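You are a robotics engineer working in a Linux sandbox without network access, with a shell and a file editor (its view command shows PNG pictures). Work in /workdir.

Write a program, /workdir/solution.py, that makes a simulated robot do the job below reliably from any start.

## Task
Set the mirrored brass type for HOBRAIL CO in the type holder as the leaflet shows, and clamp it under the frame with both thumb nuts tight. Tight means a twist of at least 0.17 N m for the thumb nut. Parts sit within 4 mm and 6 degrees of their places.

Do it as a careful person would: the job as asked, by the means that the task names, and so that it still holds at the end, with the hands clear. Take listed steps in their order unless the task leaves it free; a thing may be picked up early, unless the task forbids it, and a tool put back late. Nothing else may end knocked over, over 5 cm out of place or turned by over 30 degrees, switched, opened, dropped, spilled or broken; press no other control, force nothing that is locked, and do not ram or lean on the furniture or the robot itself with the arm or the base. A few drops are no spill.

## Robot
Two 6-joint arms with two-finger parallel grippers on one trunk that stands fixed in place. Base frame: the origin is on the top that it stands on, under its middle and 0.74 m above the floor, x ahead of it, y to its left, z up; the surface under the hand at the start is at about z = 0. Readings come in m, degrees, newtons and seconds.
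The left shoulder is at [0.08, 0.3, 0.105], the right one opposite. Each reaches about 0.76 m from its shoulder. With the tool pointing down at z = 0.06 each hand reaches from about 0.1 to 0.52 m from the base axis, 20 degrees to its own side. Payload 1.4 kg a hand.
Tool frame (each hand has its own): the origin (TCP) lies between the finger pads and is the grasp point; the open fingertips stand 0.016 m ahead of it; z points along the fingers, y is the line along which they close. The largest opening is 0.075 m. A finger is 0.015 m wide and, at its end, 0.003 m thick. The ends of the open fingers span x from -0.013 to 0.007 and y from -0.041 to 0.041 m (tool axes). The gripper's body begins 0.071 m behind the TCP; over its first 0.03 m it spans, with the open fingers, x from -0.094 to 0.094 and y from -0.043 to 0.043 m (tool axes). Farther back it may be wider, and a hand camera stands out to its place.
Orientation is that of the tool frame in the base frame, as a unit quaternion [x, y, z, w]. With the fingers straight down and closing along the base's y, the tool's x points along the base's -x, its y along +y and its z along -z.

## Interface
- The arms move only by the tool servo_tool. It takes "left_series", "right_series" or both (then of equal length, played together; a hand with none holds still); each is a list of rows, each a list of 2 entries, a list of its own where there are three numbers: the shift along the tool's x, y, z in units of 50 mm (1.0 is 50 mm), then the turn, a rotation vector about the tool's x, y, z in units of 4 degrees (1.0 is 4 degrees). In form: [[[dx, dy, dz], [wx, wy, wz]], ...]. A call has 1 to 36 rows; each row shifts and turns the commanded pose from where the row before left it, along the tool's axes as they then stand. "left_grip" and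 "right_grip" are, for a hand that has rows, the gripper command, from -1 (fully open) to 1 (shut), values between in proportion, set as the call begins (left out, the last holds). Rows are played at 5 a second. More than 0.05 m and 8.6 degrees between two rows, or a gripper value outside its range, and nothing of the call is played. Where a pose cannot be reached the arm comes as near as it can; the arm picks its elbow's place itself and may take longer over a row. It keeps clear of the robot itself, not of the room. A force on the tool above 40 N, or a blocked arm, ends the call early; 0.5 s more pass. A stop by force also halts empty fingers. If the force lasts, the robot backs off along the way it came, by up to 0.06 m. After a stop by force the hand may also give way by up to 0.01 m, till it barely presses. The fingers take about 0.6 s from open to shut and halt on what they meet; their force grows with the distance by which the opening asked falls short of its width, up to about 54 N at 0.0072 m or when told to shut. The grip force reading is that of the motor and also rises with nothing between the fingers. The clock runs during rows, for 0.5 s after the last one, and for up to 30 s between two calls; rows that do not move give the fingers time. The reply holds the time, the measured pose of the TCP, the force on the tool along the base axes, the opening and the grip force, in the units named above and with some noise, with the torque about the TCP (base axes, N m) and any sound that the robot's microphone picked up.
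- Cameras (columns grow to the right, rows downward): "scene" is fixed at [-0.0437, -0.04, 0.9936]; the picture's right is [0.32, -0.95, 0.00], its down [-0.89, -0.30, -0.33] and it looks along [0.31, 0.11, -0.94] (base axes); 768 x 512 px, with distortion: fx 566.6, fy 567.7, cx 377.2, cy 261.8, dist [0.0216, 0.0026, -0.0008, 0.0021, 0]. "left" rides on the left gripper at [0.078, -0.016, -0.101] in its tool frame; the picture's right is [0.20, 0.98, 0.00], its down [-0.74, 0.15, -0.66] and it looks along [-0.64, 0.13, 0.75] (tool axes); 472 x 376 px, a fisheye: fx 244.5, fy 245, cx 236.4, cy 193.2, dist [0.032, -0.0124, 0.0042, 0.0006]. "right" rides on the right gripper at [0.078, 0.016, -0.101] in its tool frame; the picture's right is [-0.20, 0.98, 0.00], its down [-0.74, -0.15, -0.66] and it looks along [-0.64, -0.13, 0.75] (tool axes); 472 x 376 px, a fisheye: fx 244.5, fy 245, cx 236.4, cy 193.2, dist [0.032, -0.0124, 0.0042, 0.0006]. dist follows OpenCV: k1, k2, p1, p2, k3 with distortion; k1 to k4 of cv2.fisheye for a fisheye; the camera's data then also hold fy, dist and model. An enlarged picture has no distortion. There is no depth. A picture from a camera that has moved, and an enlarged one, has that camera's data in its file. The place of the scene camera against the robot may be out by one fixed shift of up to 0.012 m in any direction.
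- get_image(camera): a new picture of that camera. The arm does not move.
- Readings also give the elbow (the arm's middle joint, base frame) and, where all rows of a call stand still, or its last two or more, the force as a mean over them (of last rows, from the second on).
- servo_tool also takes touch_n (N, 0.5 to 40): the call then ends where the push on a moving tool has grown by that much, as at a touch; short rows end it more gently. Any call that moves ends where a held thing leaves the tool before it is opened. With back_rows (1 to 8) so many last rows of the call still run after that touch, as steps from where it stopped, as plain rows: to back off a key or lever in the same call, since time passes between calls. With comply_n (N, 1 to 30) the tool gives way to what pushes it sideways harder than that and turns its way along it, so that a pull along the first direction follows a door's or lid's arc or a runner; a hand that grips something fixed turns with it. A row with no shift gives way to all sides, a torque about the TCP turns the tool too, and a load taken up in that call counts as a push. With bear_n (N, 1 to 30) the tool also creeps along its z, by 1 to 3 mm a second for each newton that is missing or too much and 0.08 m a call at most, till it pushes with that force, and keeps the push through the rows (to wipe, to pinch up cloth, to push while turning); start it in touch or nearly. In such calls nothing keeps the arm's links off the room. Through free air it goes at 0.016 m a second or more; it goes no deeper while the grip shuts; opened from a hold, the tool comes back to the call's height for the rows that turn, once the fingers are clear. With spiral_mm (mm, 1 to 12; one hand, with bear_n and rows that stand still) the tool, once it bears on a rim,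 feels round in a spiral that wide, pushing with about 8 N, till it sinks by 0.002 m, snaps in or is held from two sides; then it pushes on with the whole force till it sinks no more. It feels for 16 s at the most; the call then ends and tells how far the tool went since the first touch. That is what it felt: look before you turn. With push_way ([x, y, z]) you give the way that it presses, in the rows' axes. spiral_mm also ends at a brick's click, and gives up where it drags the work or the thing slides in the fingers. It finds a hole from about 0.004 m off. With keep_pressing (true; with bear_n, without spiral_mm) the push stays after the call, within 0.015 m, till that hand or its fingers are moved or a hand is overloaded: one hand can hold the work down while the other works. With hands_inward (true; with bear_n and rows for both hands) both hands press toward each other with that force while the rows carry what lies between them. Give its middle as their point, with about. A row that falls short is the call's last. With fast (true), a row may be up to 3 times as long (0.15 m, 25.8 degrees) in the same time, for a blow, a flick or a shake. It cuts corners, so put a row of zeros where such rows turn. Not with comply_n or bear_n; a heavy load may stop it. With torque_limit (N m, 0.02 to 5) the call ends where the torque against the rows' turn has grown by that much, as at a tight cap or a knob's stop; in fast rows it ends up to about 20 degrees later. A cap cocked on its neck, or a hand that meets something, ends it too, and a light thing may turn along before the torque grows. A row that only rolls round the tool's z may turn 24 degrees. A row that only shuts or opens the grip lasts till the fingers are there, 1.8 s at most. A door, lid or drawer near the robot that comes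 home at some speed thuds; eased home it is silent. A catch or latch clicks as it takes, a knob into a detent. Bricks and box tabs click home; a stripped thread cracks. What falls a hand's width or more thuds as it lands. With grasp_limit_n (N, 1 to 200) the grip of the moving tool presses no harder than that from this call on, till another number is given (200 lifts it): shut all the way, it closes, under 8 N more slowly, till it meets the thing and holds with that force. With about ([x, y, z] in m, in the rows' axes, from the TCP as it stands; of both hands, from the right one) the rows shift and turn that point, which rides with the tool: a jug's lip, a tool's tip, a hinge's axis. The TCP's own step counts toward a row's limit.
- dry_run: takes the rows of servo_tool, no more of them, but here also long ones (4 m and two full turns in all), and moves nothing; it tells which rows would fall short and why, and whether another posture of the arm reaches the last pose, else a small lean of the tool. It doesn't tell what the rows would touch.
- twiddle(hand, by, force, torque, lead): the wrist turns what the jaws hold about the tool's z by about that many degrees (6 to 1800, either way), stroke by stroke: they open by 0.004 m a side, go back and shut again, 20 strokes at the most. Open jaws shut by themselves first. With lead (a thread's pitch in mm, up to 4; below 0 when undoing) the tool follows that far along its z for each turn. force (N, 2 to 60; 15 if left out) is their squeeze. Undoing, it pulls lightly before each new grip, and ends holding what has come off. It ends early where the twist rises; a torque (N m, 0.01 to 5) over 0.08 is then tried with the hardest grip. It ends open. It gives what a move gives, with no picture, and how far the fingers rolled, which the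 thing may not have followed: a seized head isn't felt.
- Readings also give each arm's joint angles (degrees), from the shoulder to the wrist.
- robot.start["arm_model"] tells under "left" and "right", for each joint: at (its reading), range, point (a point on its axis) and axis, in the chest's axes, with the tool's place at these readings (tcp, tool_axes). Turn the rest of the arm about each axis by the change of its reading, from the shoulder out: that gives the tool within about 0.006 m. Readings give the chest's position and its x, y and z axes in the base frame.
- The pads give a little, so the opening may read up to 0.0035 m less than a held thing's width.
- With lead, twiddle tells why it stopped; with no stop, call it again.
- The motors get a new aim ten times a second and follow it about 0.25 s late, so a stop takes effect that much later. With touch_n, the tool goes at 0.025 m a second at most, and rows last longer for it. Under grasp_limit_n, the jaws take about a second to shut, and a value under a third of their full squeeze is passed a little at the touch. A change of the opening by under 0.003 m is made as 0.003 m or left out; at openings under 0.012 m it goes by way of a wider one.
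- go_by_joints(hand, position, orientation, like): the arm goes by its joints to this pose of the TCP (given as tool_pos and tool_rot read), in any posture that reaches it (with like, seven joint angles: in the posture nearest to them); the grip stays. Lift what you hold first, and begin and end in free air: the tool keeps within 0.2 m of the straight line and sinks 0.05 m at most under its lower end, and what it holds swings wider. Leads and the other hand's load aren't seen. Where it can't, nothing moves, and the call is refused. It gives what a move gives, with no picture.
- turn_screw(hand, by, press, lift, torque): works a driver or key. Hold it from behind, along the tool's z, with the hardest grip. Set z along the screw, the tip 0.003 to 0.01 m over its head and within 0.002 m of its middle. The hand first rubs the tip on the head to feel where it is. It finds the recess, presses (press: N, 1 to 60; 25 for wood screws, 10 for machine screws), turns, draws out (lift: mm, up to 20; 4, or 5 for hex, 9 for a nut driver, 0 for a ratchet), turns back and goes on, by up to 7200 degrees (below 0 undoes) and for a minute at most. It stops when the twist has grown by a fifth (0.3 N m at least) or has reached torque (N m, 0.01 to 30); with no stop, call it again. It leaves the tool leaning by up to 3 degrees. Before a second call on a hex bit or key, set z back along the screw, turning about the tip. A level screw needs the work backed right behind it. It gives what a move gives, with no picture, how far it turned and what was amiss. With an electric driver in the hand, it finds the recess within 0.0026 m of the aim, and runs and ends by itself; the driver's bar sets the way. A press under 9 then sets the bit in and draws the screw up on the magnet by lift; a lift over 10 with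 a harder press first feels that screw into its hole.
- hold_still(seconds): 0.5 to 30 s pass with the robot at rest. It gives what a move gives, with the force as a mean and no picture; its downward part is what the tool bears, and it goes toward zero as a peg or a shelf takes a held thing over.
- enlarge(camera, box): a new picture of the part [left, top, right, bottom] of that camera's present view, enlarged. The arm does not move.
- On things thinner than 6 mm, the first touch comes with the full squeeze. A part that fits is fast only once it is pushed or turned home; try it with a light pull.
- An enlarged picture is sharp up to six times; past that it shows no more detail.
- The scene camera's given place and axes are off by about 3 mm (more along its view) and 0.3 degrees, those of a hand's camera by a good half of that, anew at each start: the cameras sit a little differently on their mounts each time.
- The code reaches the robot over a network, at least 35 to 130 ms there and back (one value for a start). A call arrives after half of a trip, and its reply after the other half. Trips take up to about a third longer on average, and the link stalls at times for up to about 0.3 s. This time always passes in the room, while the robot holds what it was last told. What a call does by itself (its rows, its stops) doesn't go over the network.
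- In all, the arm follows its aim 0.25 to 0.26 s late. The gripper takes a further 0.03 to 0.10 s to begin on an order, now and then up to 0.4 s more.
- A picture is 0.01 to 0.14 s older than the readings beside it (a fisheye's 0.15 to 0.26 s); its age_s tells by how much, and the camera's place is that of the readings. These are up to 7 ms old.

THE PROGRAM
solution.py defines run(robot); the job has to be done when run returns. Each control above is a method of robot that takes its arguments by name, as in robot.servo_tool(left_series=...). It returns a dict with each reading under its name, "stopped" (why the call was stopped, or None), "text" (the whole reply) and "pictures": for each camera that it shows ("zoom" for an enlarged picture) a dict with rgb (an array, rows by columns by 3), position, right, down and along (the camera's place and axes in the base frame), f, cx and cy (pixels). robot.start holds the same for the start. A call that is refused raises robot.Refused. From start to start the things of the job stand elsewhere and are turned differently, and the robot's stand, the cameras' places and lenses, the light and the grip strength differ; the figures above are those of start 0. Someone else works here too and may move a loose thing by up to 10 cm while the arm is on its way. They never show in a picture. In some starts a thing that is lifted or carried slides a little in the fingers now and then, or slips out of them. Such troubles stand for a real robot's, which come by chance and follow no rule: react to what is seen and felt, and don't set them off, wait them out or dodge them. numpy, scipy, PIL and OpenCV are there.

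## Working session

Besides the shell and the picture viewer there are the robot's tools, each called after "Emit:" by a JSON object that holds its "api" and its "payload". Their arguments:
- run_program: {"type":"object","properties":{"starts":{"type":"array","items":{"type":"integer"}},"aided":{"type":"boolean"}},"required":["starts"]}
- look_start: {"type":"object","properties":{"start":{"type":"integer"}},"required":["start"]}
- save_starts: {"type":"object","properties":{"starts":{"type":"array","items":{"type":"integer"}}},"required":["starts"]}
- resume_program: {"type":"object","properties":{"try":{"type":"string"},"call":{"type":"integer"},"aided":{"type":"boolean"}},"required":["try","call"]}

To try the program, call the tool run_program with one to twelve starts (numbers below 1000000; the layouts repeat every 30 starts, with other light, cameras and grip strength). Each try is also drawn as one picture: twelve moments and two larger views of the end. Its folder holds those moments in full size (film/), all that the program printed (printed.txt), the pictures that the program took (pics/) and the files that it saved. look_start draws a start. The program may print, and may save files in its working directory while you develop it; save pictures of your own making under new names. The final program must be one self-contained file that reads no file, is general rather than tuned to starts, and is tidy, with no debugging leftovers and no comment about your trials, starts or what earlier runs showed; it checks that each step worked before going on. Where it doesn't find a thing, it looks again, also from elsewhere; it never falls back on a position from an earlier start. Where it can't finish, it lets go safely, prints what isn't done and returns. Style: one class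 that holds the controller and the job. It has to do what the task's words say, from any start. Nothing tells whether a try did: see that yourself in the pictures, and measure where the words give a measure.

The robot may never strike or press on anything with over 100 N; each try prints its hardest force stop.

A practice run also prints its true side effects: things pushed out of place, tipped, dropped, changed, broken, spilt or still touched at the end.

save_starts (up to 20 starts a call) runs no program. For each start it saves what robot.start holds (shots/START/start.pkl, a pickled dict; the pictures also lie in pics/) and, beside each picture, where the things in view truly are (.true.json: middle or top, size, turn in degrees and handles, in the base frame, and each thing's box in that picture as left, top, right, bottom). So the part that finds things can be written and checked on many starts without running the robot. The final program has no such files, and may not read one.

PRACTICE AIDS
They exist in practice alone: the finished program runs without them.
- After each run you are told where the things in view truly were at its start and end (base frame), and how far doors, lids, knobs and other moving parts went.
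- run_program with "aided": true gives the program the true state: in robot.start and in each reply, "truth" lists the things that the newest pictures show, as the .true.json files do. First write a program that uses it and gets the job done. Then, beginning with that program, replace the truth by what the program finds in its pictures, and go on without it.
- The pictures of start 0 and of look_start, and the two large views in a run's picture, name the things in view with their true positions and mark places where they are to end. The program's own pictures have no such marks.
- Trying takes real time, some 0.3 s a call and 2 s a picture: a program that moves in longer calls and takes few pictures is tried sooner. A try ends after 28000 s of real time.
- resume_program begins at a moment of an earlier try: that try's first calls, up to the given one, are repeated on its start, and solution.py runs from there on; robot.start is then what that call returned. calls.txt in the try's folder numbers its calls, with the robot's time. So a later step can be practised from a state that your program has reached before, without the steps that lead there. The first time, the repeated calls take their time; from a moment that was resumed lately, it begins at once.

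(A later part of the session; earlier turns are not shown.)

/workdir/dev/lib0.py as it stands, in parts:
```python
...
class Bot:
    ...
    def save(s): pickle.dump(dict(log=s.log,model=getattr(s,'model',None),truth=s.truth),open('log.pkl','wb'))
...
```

View /workdir/runs/079_start202/film.png

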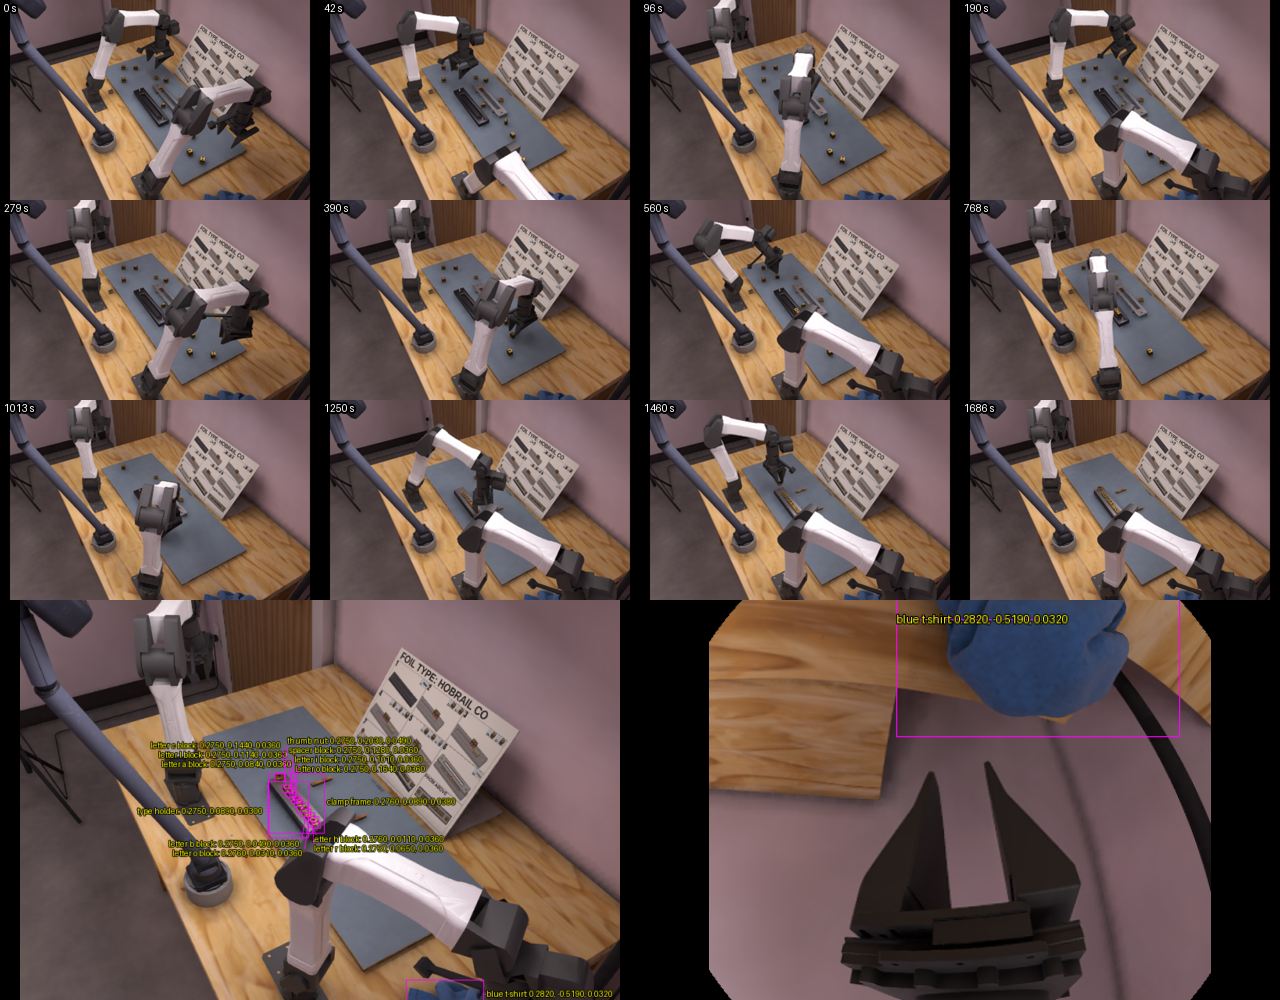

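```bash
cd /workdir; ls runs/079_start202/pics/*.png | sed 's/.*\///' | sort -n | tail -3; python3 - <<'E'
import glob,os
from PIL import Image, ImageDraw
fs=sorted(glob.glob('runs/079_start202/pics/*.png'),key=lambda f:int(os.path.basename(f).split('_')[0]))
print(len(fs))
sel=fs[-140::4][:35]
W=Image.new('RGB',(7*260,5*200))
for i,f in enumerate(sel):
    im=Image.open(f).convert('RGB'); im.thumbnail((260,200)); W.paste(im,((i%7)*260,(i//7)*200)); ImageDraw.Draw(W).text(((i%7)*260+3,(i//7)*200+3),os.path.basename(f),fill='yellow')
W.save('dev/chk202.png')
E
sed -n 20,118p solution.py; sed -n 205,262p solution.py
```

```text
999_zoom.png
1003_zoom.png
1005_zoom.png
395

HANDS = ("left", "right")
JOINTS = [0, 1, 3, 4, 5, 6]
STILL = [[0, 0, 0], [0, 0, 0]]
STEP_SECONDS = 2400
# The likely sizes of an arm's unknown errors: six joint offsets, the sag of three joints and a shift of the whole.
ARM_ERRORS = np.array([2.0] * 6 + [1.0] * 3 + [6.0, 6.0, 1.5])

# The line in the leaflet's order, from the reader's right; "_" is the spacer.
LINE = "HOBRAIL_CO"
WIDTHS = {"H": 18.1, "O": 20.4, "B": 15.6, "R": 16.7, "A": 22.0, "I": 12.0, "L": 14.2, "_": 13.0, "C": 19.4}
# Outlines of the mirrored faces seen from above, as x y pairs.
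GLYPHS = {
    "H": ["-7.6 7.9 -7.6 -7.9 -3.9 -7.9 -3.9 -1.1 4 -1.1 4 -7.9 7.6 -7.9 7.6 7.9 4 7.9 4 1.6 -3.9 1.6 -3.9 7.9"],
    "O": ["0 7.9 -3.6 7.4 -6.5 5.8 -8.3 3.2 -8.9 0 -8.3 -3.2 -6.5 -5.8 -3.6 -7.4 "
          "0 -7.9 3.6 -7.4 6.5 -5.8 8.3 -3.2 8.9 0 8.3 3.2 6.5 5.8 3.6 7.4",
          "0 5.4 -2.8 4.8 -4.6 2.8 -5.2 0 -4.6 -2.8 -2.8 -4.8 0 -5.4 2.8 -4.8 4.6 -2.8 5.2 0 4.6 2.8 2.8 4.8"],
    "B": ["-3.5 7.4 -4.9 6.1 -5.5 4.5 -5.3 2.2 -3.3 .5 -5.1 -.5 -6.1 -1.9 -6.3 -4.3 -5.6 -6.2 -4.5 -7.2 "
          "-2.1 -7.9 6.4 -7.9 6.4 7.9 -1.2 7.9",
          "-3.3 -2.4 -1.6 -1 3.4 -1 3.4 -5.6 -1.5 -5.6 -3.3 -4.3", "-2.5 4.4 -1 5.5 3.4 5.5 3.4 1.5 -1 1.5 -2.4 2.4"],
    "R": ["6.9 7.9 -1.7 7.9 -3.6 7.3 -5.2 6.2 -6.2 4.3 -6 1.7 -5 0 -3 -1.4 -6.9 -7.9 -3.4 -7.9 .3 -1.9 "
          "3.9 -1.9 3.9 -7.9 6.9 -7.9", "-3 4.1 -1.3 5.4 3.9 5.4 3.9 .7 -1.3 .7 -3 2"],
    "A": ["-2.4 7.9 -9.5 -7.9 -5.6 -7.9 -3.7 -3.9 3.7 -3.9 5.6 -7.9 9.5 -7.9 2.4 7.9", "0 5.4 2.8 -1.3 -2.8 -1.3"],
    "I": ["-2.1 7.9 -2.1 -7.9 2.1 -7.9 2.1 7.9"],
    "L": ["5.6 7.9 2.5 7.9 2.5 -5.5 -5.6 -5.5 -5.6 -7.9 5.6 -7.9"],
    "C": ["-5.7 6.7 -8 3.9 -4.9 3.1 -3.8 4.5 -2.1 5.3 .2 5.5 2 5.1 3.5 3.9 4.6 1.3 4.6 -.9 3.5 -3.7 1.5 -5.1 "
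          "-1 -5.4 -3.5 -4.6 -5.3 -2.5 -8.2 -3.5 -6.4 -6.1 -3 -7.6 0 -7.9 3.2 -7.4 5.8 -6 7.6 -3.4 8.3 0 "
          "7.8 3.3 6.4 5.7 4.4 7.1 1.1 8 -3.1 7.8"],
}
BOARD_TOP, BOARD_SIZE = 12.0, (840.0, 330.0)
FOOT_DEPTH, FOOT_TOP, HEAD_DEPTH, HEAD_TOP, FACE_TOP = 22.0, 10.0, 18.6, 23.2, 25.0
HOLDER_SIZE, SLOT_SIZE, SLOT_FLOOR = (261.0, 55.8, 22.0), (174.4, 23.2), 12.0
STUD_X, STUD_TOP = 114.8, 36.0
FRAME_SIZE, WINDOW_SIZE, FRAME_REST = (257.0, 49.9, 8.0), (174.9, 20.2), 8.0
FRAME_TOP = HOLDER_SIZE[2] + FRAME_SIZE[2]
NUT_RADIUS, NUT_HEIGHT, PITCH = 12.0, 15.0, 1.0

# A finger's corners in the tool frame as (x, distance outward from its pad, z).
FINGER = np.array([[-4, 0, 16], [6, 0, 16], [-4, 3, 16], [6, 3, 16], [8, 0, 8], [8, 4, 8], [-15, 0, 2], [-15, 4, 2],
                   [-62, 0, -62], [-62, 22, -62], [14, 0, -62], [14, 26, -50]], float)
TIP = np.array([1.0, 0.0, 16.0])


def rotation(vector):
    return cv2.Rodrigues(np.radians(np.asarray(vector, float)))[0]


def turn_of(matrix):
    return np.degrees(Rotation.from_matrix(matrix[..., :3, :3]).as_rotvec())


def pose(place=(0, 0, 0), turn=(0, 0, 0)):
    """The pose at a place, turned by a rotation vector or a matrix."""
    matrix = np.eye(4)
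    matrix[:3, :3] = turn if np.ndim(turn) == 2 else rotation(turn)
    matrix[:3, 3] = place
    return matrix


def inverse(matrix):
    return pose(-matrix[:3, :3].T @ matrix[:3, 3], matrix[:3, :3].T)


def carry(matrix, points):
    return np.asarray(points, float) @ matrix[:3, :3].T + matrix[:3, 3]


def nudged(matrix, step):
    """The pose shifted by step[:3] and turned about its own origin by step[3:], in base axes."""
    return pose(matrix[:3, 3] + step[:3], rotation(step[3:]) @ matrix[:3, :3])


def difference(new, old):
    """The step for which nudged(old, step) is new; either may be a stack of poses."""
    return np.concatenate([(new - old)[..., :3, 3], turn_of(new[..., :3, :3] @ old[..., :3, :3].swapaxes(-1, -2))], -1)


def lever(offset):
    """Maps a small step about one point to the same step about a point at that offset."""
    matrix = np.eye(6)
    matrix[:3, 3:] = np.radians(np.cross(np.eye(3), offset).T)
    return matrix


def spread_along(matrix, deviations):
    """The covariance of a step with these deviations along and about a pose's own axes."""
    root = np.kron(np.eye(2), matrix[:3, :3]) * deviations
    return root @ root.T


def orthonormal(columns):
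    u, _, vt = np.linalg.svd(np.array(columns, float).T)
    return u @ vt


def heading(vector):
    return np.degrees(np.arctan2(vector[..., 1], vector[..., 0]))


    return [((x + radius * c, radius * s, bottom), (x + radius * c, radius * s, top), np.array([c, s, 0]))
            for c, s in zip(np.cos(np.arange(24) * np.pi / 12), np.sin(np.arange(24) * np.pi / 12))]


def resting(corners, turn):
    """The pose in which a part so turned lies on z = 0, with its middle over the origin."""
    turned = corners @ rotation(turn).T
    middle = (turned.min(0) + turned.max(0)) / 2
    return pose([-middle[0], -middle[1], -turned[:, 2].min()], turn)


def tumbles(shape):
    """Poses of a part, with its middle at the origin, for all the ways in which it may lean."""
    poses = []
    for tilt in range(0, 181, 18):
        count = max(1, round(shape.period / 18 * np.sin(np.radians(tilt))))
        turns = [rotation([tilt, 0, 0]) @ rotation([0, 0, shape.period * i / count]) for i in range(count)]
        poses += [pose(turn=turn) @ pose(-shape.corners.mean(0)) for turn in turns]
    return poses


def block_shape(letter):
    x, foot, head = WIDTHS[letter] / 2, FOOT_DEPTH / 2, HEAD_DEPTH / 2
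    half = [(foot, 0), (foot, FOOT_TOP), (head, FOOT_TOP), (head, HEAD_TOP)]
    profile = half + [(-y, z) for y, z in half[::-1]]
    sides = [np.array([(side, y, z) for y, z in profile]) for side in (-x, x)]
    edges = outline(sides[0]) + outline(sides[1]) + list(zip(*sides))
    loops = [np.array(text.split(), float).reshape(-1, 2) for text in GLYPHS.get(letter, [])]
    faces = [np.c_[loop, np.full(len(loop), FACE_TOP)] for loop in loops]
    solids = [solid(box_corners((-x, -foot, 0), (x, foot, FOOT_TOP))),
              solid(box_corners((-x, -head, 0), (x, head, HEAD_TOP)))]
    shape = make_shape(letter, edges + [edge for face in faces for edge in outline(face)], solids,
                       np.vstack(sides + faces[:1]), 2.2)
    shape.period = 180 if letter in "HOI_" else 360
    tipped = 90 + np.degrees(np.arctan2(foot - head, HEAD_TOP - FOOT_TOP))
    turns = [(0, 0, 0), (0, 90, 0), (tipped, 0, 0), (0, 180, 0), (0, -90, 0), (-tipped, 0, 0)]
    shape.rests = [resting(shape.corners, turn) for turn in turns]
    shape.width, shape.plane, shape.brass = 2 * x, FACE_TOP if loops else HEAD_TOP, bool(loops)
    shape.faint = 0.05 if loops else 0.025
    shape.grasps = grasp_choices([(1, HEAD_DEPTH, [0, 0, 15.8]), (0, 2 * x, [0, 0, 8]), (2, shape.plane, [0, 0, shape.plane / 2])])
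    rim = np.vstack([np.linspace(FINGER[a], FINGER[b], 40) for a, b in ((0, 6), (6, 8), (1, 4), (4, 10))])
    for grasp in shape.grasps:
        # To be set, a block must stand proud of the fingers on the side that meets its neighbour.
        pads = carry(grasp.pose, rim)
        excess = max(0, pads[pads[:, 2] < HEAD_TOP + 0.5, 0].max(initial=0) - x + 0.5)
        grasp.final = grasp.axis == 1 and grasp.pose[2, 2] < -0.85 and excess < x + 2.5
        grasp.pose[0, 3] -= excess * grasp.final
    if loops:
        mask = cv2.fillPoly(np.zeros((240, 240), np.uint8), [np.int32(loop * 10 + 120) for loop in loops], 255)
        grid = np.array(list(itertools.product(np.arange(-x + 1, x - 0.9, 0.8), np.arange(-8.4, 8.5, 0.8))))
        cells = np.int32(grid * 10 + 120)
        shape.glyph = Record(points=np.c_[grid, np.full(len(grid), FACE_TOP)],
                             ink=cv2.GaussianBlur(mask, (0, 0), 4)[cells[:, 1], cells[:, 0]] / 255)
    return shape


def nut_shape():
    face, low, high = circle(0, 10.85, NUT_HEIGHT, 24), circle(0, 11.65, 4.8, 24), circle(0, 11.65, 13.6, 24)
```

View /workdir/dev/chk202.png

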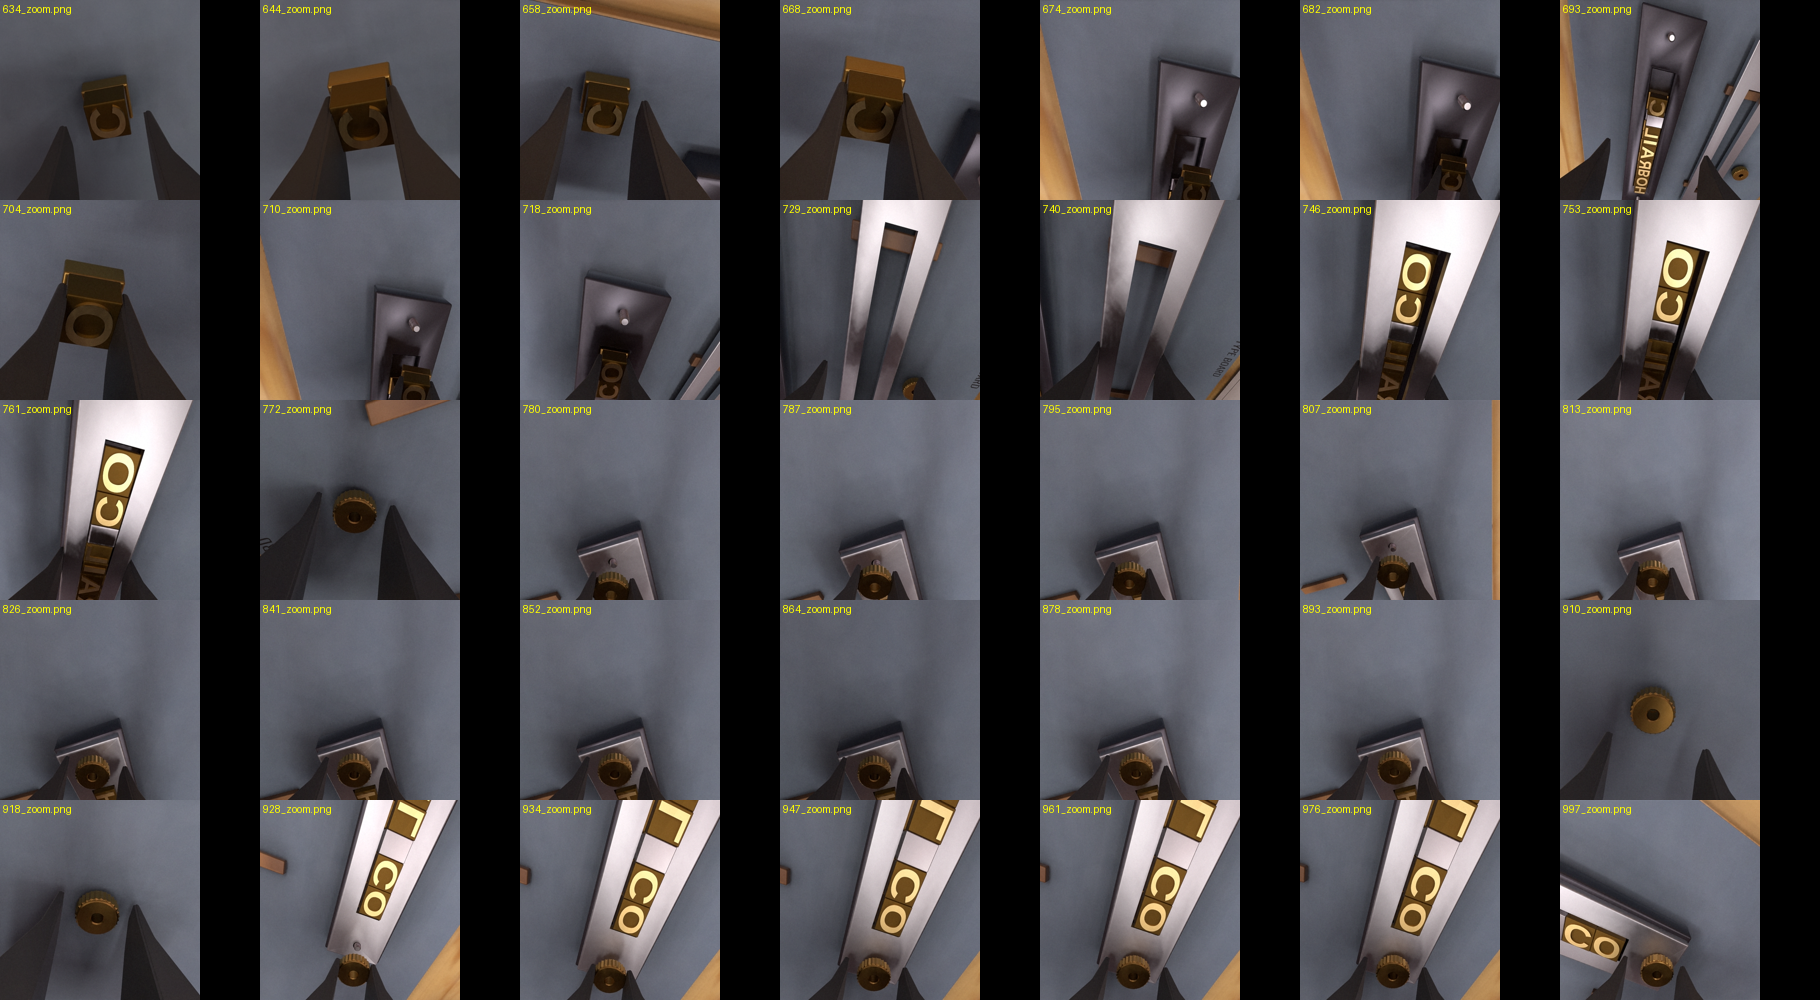

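```bash
cd /workdir; python3 - <<'E'
from PIL import Image, ImageOps
im=Image.open('runs/079_start202/pics/693_zoom.png').convert('RGB'); print(im.size)
w,h=im.size
c=im.crop((int(w*.28),int(h*.35),int(w*.62),h)).rotate(90,expand=True)
c=c.resize((c.width*3,c.height*3),Image.LANCZOS)
W=Image.new('RGB',(c.width,c.height*2)); W.paste(c,(0,0)); W.paste(ImageOps.mirror(c),(0,c.height)); W.save('dev/chk202b.png'); print(W.size)
E
ls shots | head -40; cat shots/22/pics/000_scene.true.json 2>/dev/null | head -c 1500
```

```text
(472, 472)
(921, 960)
0
1
10
100
101
102
103
104
105
106
107
108
109
11
12
13
14
15
16
17
18
19
2
3
30
31
32
33
34
35
36
37
38
39
4
40
41
42
43
44
```

View /workdir/dev/chk202b.png

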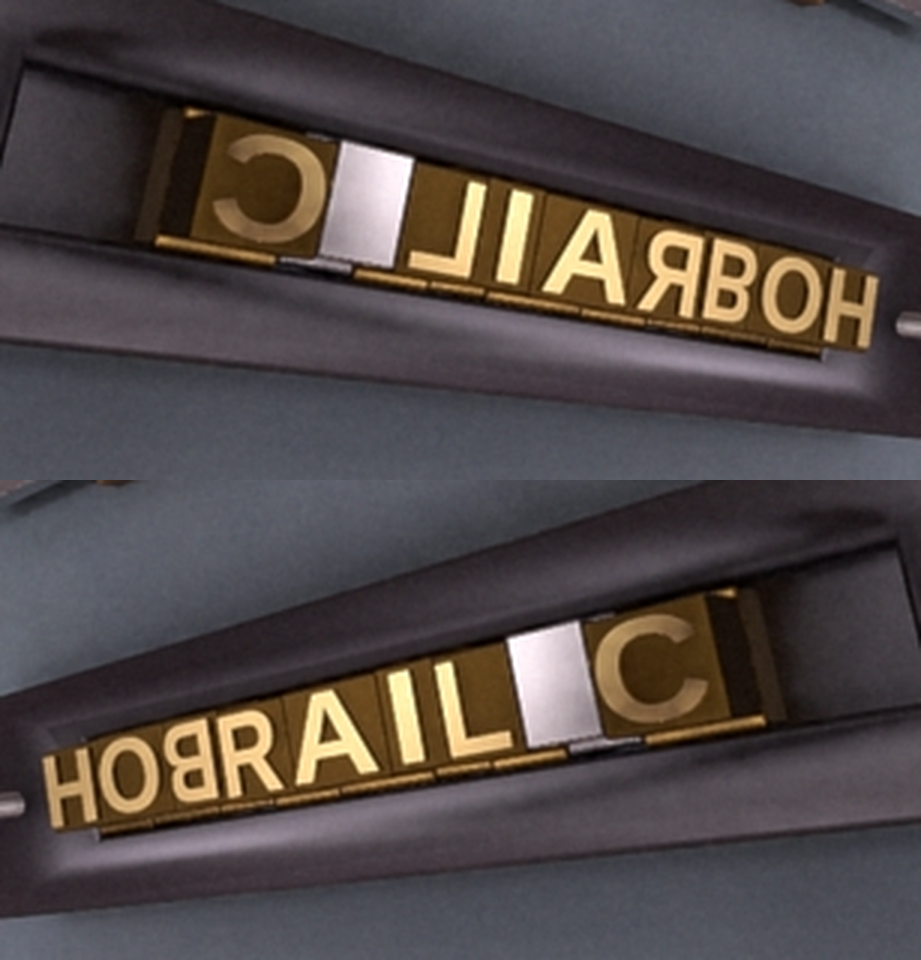

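```bash
cd /workdir; ls src; grep -n "    def \|^def \|^class " solution.py; grep -n "glyph" solution.py
```

```text
a_head.py
b_arm.py
c_vision.py
d_find.py
e_plan.py
f_job.py
g_nuts.py
h_run.py
63:def rotation(vector):
67:def turn_of(matrix):
71:def pose(place=(0, 0, 0), turn=(0, 0, 0)):
79:def inverse(matrix):
83:def carry(matrix, points):
87:def nudged(matrix, step):
92:def difference(new, old):
97:def lever(offset):
104:def spread_along(matrix, deviations):
110:def orthonormal(columns):
115:def heading(vector):
119:def wrapped(angle):
123:def at_least(height, matrix):
128:def pointing_down(place, yaw, lean=0.0):
133:def rectangle(length, width, z):
137:def circle(x, radius, z, count=16):
143:def outline(points):
147:def box_edges(length, width, bottom, top):
152:def box_corners(low, high):
156:def solid(points):
161:def ring_solids(outer, inner, bottom, top):
168:def placed(solids, matrix):
173:def hidden(points, eye, solids):
185:def clearance(points, solids):
190:def make_shape(name, edges, solids, corners, step, flanks=()):
204:def round_flanks(x, radius, bottom, top):
209:def resting(corners, turn):
216:def tumbles(shape):
226:def block_shape(letter):
261:def nut_shape():
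276:def grasp_choices(axes, overshoot=0.0, rise=5.0):
289:def holder_shape():
304:def frame_shape():
318:def joined(shape, others):
328:def board_shape():
335:def pad_shape(opening):
342:def hand_hulls(opening):
349:def hand_points(opening):
360:class TypeSetter:
363:    def __init__(self, robot):
378:    def make_part(self, name):
384:    def make_arm(self, hand):
399:    def reading(self, hand):
403:    def joints(self, hand):
406:    def opening(self, hand):
409:    def chain(self, hand, joints):
419:    def forward(self, hand, joints):
425:    def corrected(self, hand, joints):
435:    def tool(self, hand):
440:    def first_guess(self, hand, target):
447:    def solve(self, hand, target):
462:    def closest(self, hand, target, margin):
476:    def base_room(self, hand, joints):
485:    def limbs(self, hand, joints):
495:    def call(self, name, **arguments):
504:    def rows(self, start, end, step):
512:    def play(self, hand, rows, **options):
520:    def move(self, hand, *targets, step=15, settle=1, margin=2.5, onward=False, **options):
534:    def shift(self, hand, offset, **options):
538:    def grip(self, hand, opening, **options):
542:    def swing_over(self, hand, target, height, margin):
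557:    def travel(self, hand, target, height=100):
571:    def camera_pose(picture):
574:    def frame_box(self, camera, points):
591:    def shoot(self, camera, points):
602:    def register(self, view):
619:    def project(view, points):
627:    def sample(view, pixels):
631:    def facing(shape, eye):
637:    def obstacles(self, *but):
642:    def assembly(self, part):
647:    def whereabouts(self, part):
655:    def edge_profiles(self, view, shape, where, shown, reach):
674:    def fit(self, view, shape, guess, spread, occluders, start=None):
679:        def showing():
728:    def merit(found):
731:    def best_fit(self, view, shape, guess, spread, occluders, starts=()):
742:    def view_spread(self, view, where, place, turn, askew=False):
748:    def absorb(self, found):
758:    def glyph_match(self, view, shape, where, occluders):
767:    def by_window(self, view, where):
781:    def edge_maps(self, view, centre, radius, cell):
799:    def cast(maps, points):
805:    def blank(self, maps, corners, margin):
812:    def sweep(self, maps, shape, guess, yaws, radius, peaks=1):
840:    def locate(self, view, part, guess, place, turn):
854:    def calibrate_mount(self, hand):
869:    def calibrate_arm(self, hand):
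895:    def calibrate(self):
904:    def vantages(self, hand, point, heights, margin=6):
914:    def nearest(self, hand, targets):
921:    def parking(self, hand, bearing=60, radius=320):
927:    def park(self, hand, target=None):
932:    def make_way(self, hand):
939:    def unveil(self, points):
951:    def find_board(self):
967:    def find_long(self, part):
988:    def confirm(self, part, rough):
995:    def long_fits(self, view, part, guess, radius):
1007:    def tells_apart(self, part, found):
1018:    def levelled(where, height):
1022:    def off_board(self, points):
1026:    def floors(self, point):
1031:    def bases(self):
1035:    def surroundings(self):
1045:    def feasible(self, hand, target, opening, margin):
1053:    def judge(self, found):
1066:    def explained(self, found):
1075:        def cells(points):
1084:    def standout(self, found):
1092:    def identify(self, view, maps, centres, kinds, askew):
1115:    def convincing(self, found, askew):
1126:    def footings(self, eye, point, askew):
1136:    def spot(self, view, centre, radius, manner):
1153:        def strike(shape, where, reach):
1178:    def loose(self):
1181:    def tiles(self, size, margin):
1187:    def kinds(self, manner):
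1194:    def clues(self):
1202:        def fresh(views, manner):
1227:    def nearer_first(point):
1230:    def inspect(self, centre, askew):
1242:    def take_stock(self, hand, centre, radius, askew=False):
1253:    def lose(part, place=None):
1258:    def search(self, *parts):
1269:    def efforts(self, hand, targets, openings, obstacles):
1286:    def eased(part, where, grasp):
1294:    def holds(self, part, where, purpose="take"):
1308:    def reaches(self, points):
1312:    def free_spots(self, part, shunned=None):
1325:    def plan(self, part, seat):
1333:        def link(first, second):
1336:        def best_of(stops):
1361:    def around(self, hand, part, where, margin):
1372:    def look_at(self, hand, part, place, turn):
1387:    def settled(self, part, seen):
1402:    def close_on(self, hand, part, grasp):
1429:    def pick(self, hand, part, grasp, lift=45):
1443:    def squared(actual, grasp):
1448:    def check_load(self, hand, view=None):
1457:        def freedom(slide, tilt):
1473:    def release(self, hand, width):
1479:    def put_down(self, hand, where):
1496:    def give_up(self, hand, part, shunned=None):
1517:    def rough_grasp(self, part):
1538:    def draw_out(self, part):
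1553:    def tracks(self, part):
1567:    def sweep_for(self, part):
1586:    def rake(self, part):
1605:    def make_room(self, part):
1620:    def fetch(self, part, seat):
1648:    def see_holder(self, hand, margin=10, learn=False, bare=False):
1669:    def approach(self, hand, goal, margin):
1683:    def held_in(self, hand, frame):
1687:    def align(self, hand, goal, tolerance, tries=5):
1697:    def lead(self, hand, holder, *goals, **options):
1703:    def line_end(self):
1710:    def in_slot(x, y=0.0, z=SLOT_FLOOR, roll=0.0, pitch=0.0):
1714:    def tip_in(self, hand, start, entry, side):
1736:    def set_block(self, hand, block, attempt):
1743:        def ease(side):
1771:    def measure_line(self, hand):
1797:    def check_line(self, hand, newest):
1810:    def set_frame(self, hand):
1814:        def at(z, offset=(0, 0), yaw=0.0):
1841:    def swing(self, hand, x):
1854:    def twist(self, hand, holder, centre, yaws, **options):
1862:    def start_nut(self, hand, nut, x):
1887:    def caught(self, hand):
1896:    def on_stud(self, hand, nut, x):
1903:    def regain(self, hand):
1913:    def tighten(self, hand, nut, x):
1963:    def prepare(self):
1978:    def draw_holder(self):
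1983:        def cramp(where):
2006:    def choose(self, part, place):
2013:    def add_block(self, block):
2025:    def add_frame(self):
2035:    def add_nut(self, nut, x):
2054:    def recover(self):
2066:    def persist(self, name, step, *arguments):
2081:    def work(self):
2092:    def withdraw(self):
2101:def run(robot):
200:                  solids=solids, corners=corners, glyph=None, rests=[np.eye(4)], period=180, brass=False, faint=0.05,
256:        shape.glyph = Record(points=np.c_[grid, np.full(len(grid), FACE_TOP)],
758:    def glyph_match(self, view, shape, where, occluders):
760:        points = carry(where, shape.glyph.points)
765:        return np.nan_to_num(np.corrcoef(self.sample(view, pixels[None, shown])[0].mean(1), shape.glyph.ink[shown])[0, 1])
1061:        if shape.glyph is not None and found.pose[2, 2] > 0.8:
1062:            merit = 0.6 * merit + 0.45 * self.glyph_match(view, shape, found.pose, view.blockers)
1099:                if upright and shape.glyph is not None:
1100:                    score = 0.8 * score + 0.15 * self.glyph_match(view, shape, start, [])
```

```bash
cd /workdir; python3 - <<'E'
import glob,os
from PIL import Image, ImageDraw
fs=sorted(glob.glob('runs/079_start202/pics/*.png'),key=lambda f:int(os.path.basename(f).split('_')[0]))
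sel=fs[:150]
for k in range(2):
    W=Image.new('RGB',(11*170,7*170))
    for i,f in enumerate(sel[k*77:(k+1)*77]):
        im=Image.open(f).convert('RGB'); im.thumbnail((170,170)); W.paste(im,((i%11)*170,(i//11)*170)); ImageDraw.Draw(W).text(((i%11)*170+3,(i//11)*170+3),os.path.basename(f)[:-4],fill='yellow')
    W.save(f'dev/chk202_{k}.png')
E
cat runs/079_start202/pics/693_zoom.json; cat dev/build.sh; nproc
```

```text
{"position": [0.266, 0.2193, 0.2251], "right": [0.9886, 0.1496, -0.0177], "down": [0.1159, -0.6812, 0.7229], "along": [0.0961, -0.7167, -0.6907], "f": 411.6, "cx": 233.3, "cy": 412.7, "age_s": 0.222}#!/bin/bash
cd /workdir; cat src/[a-z]_*.py > dev/main.py
2
```

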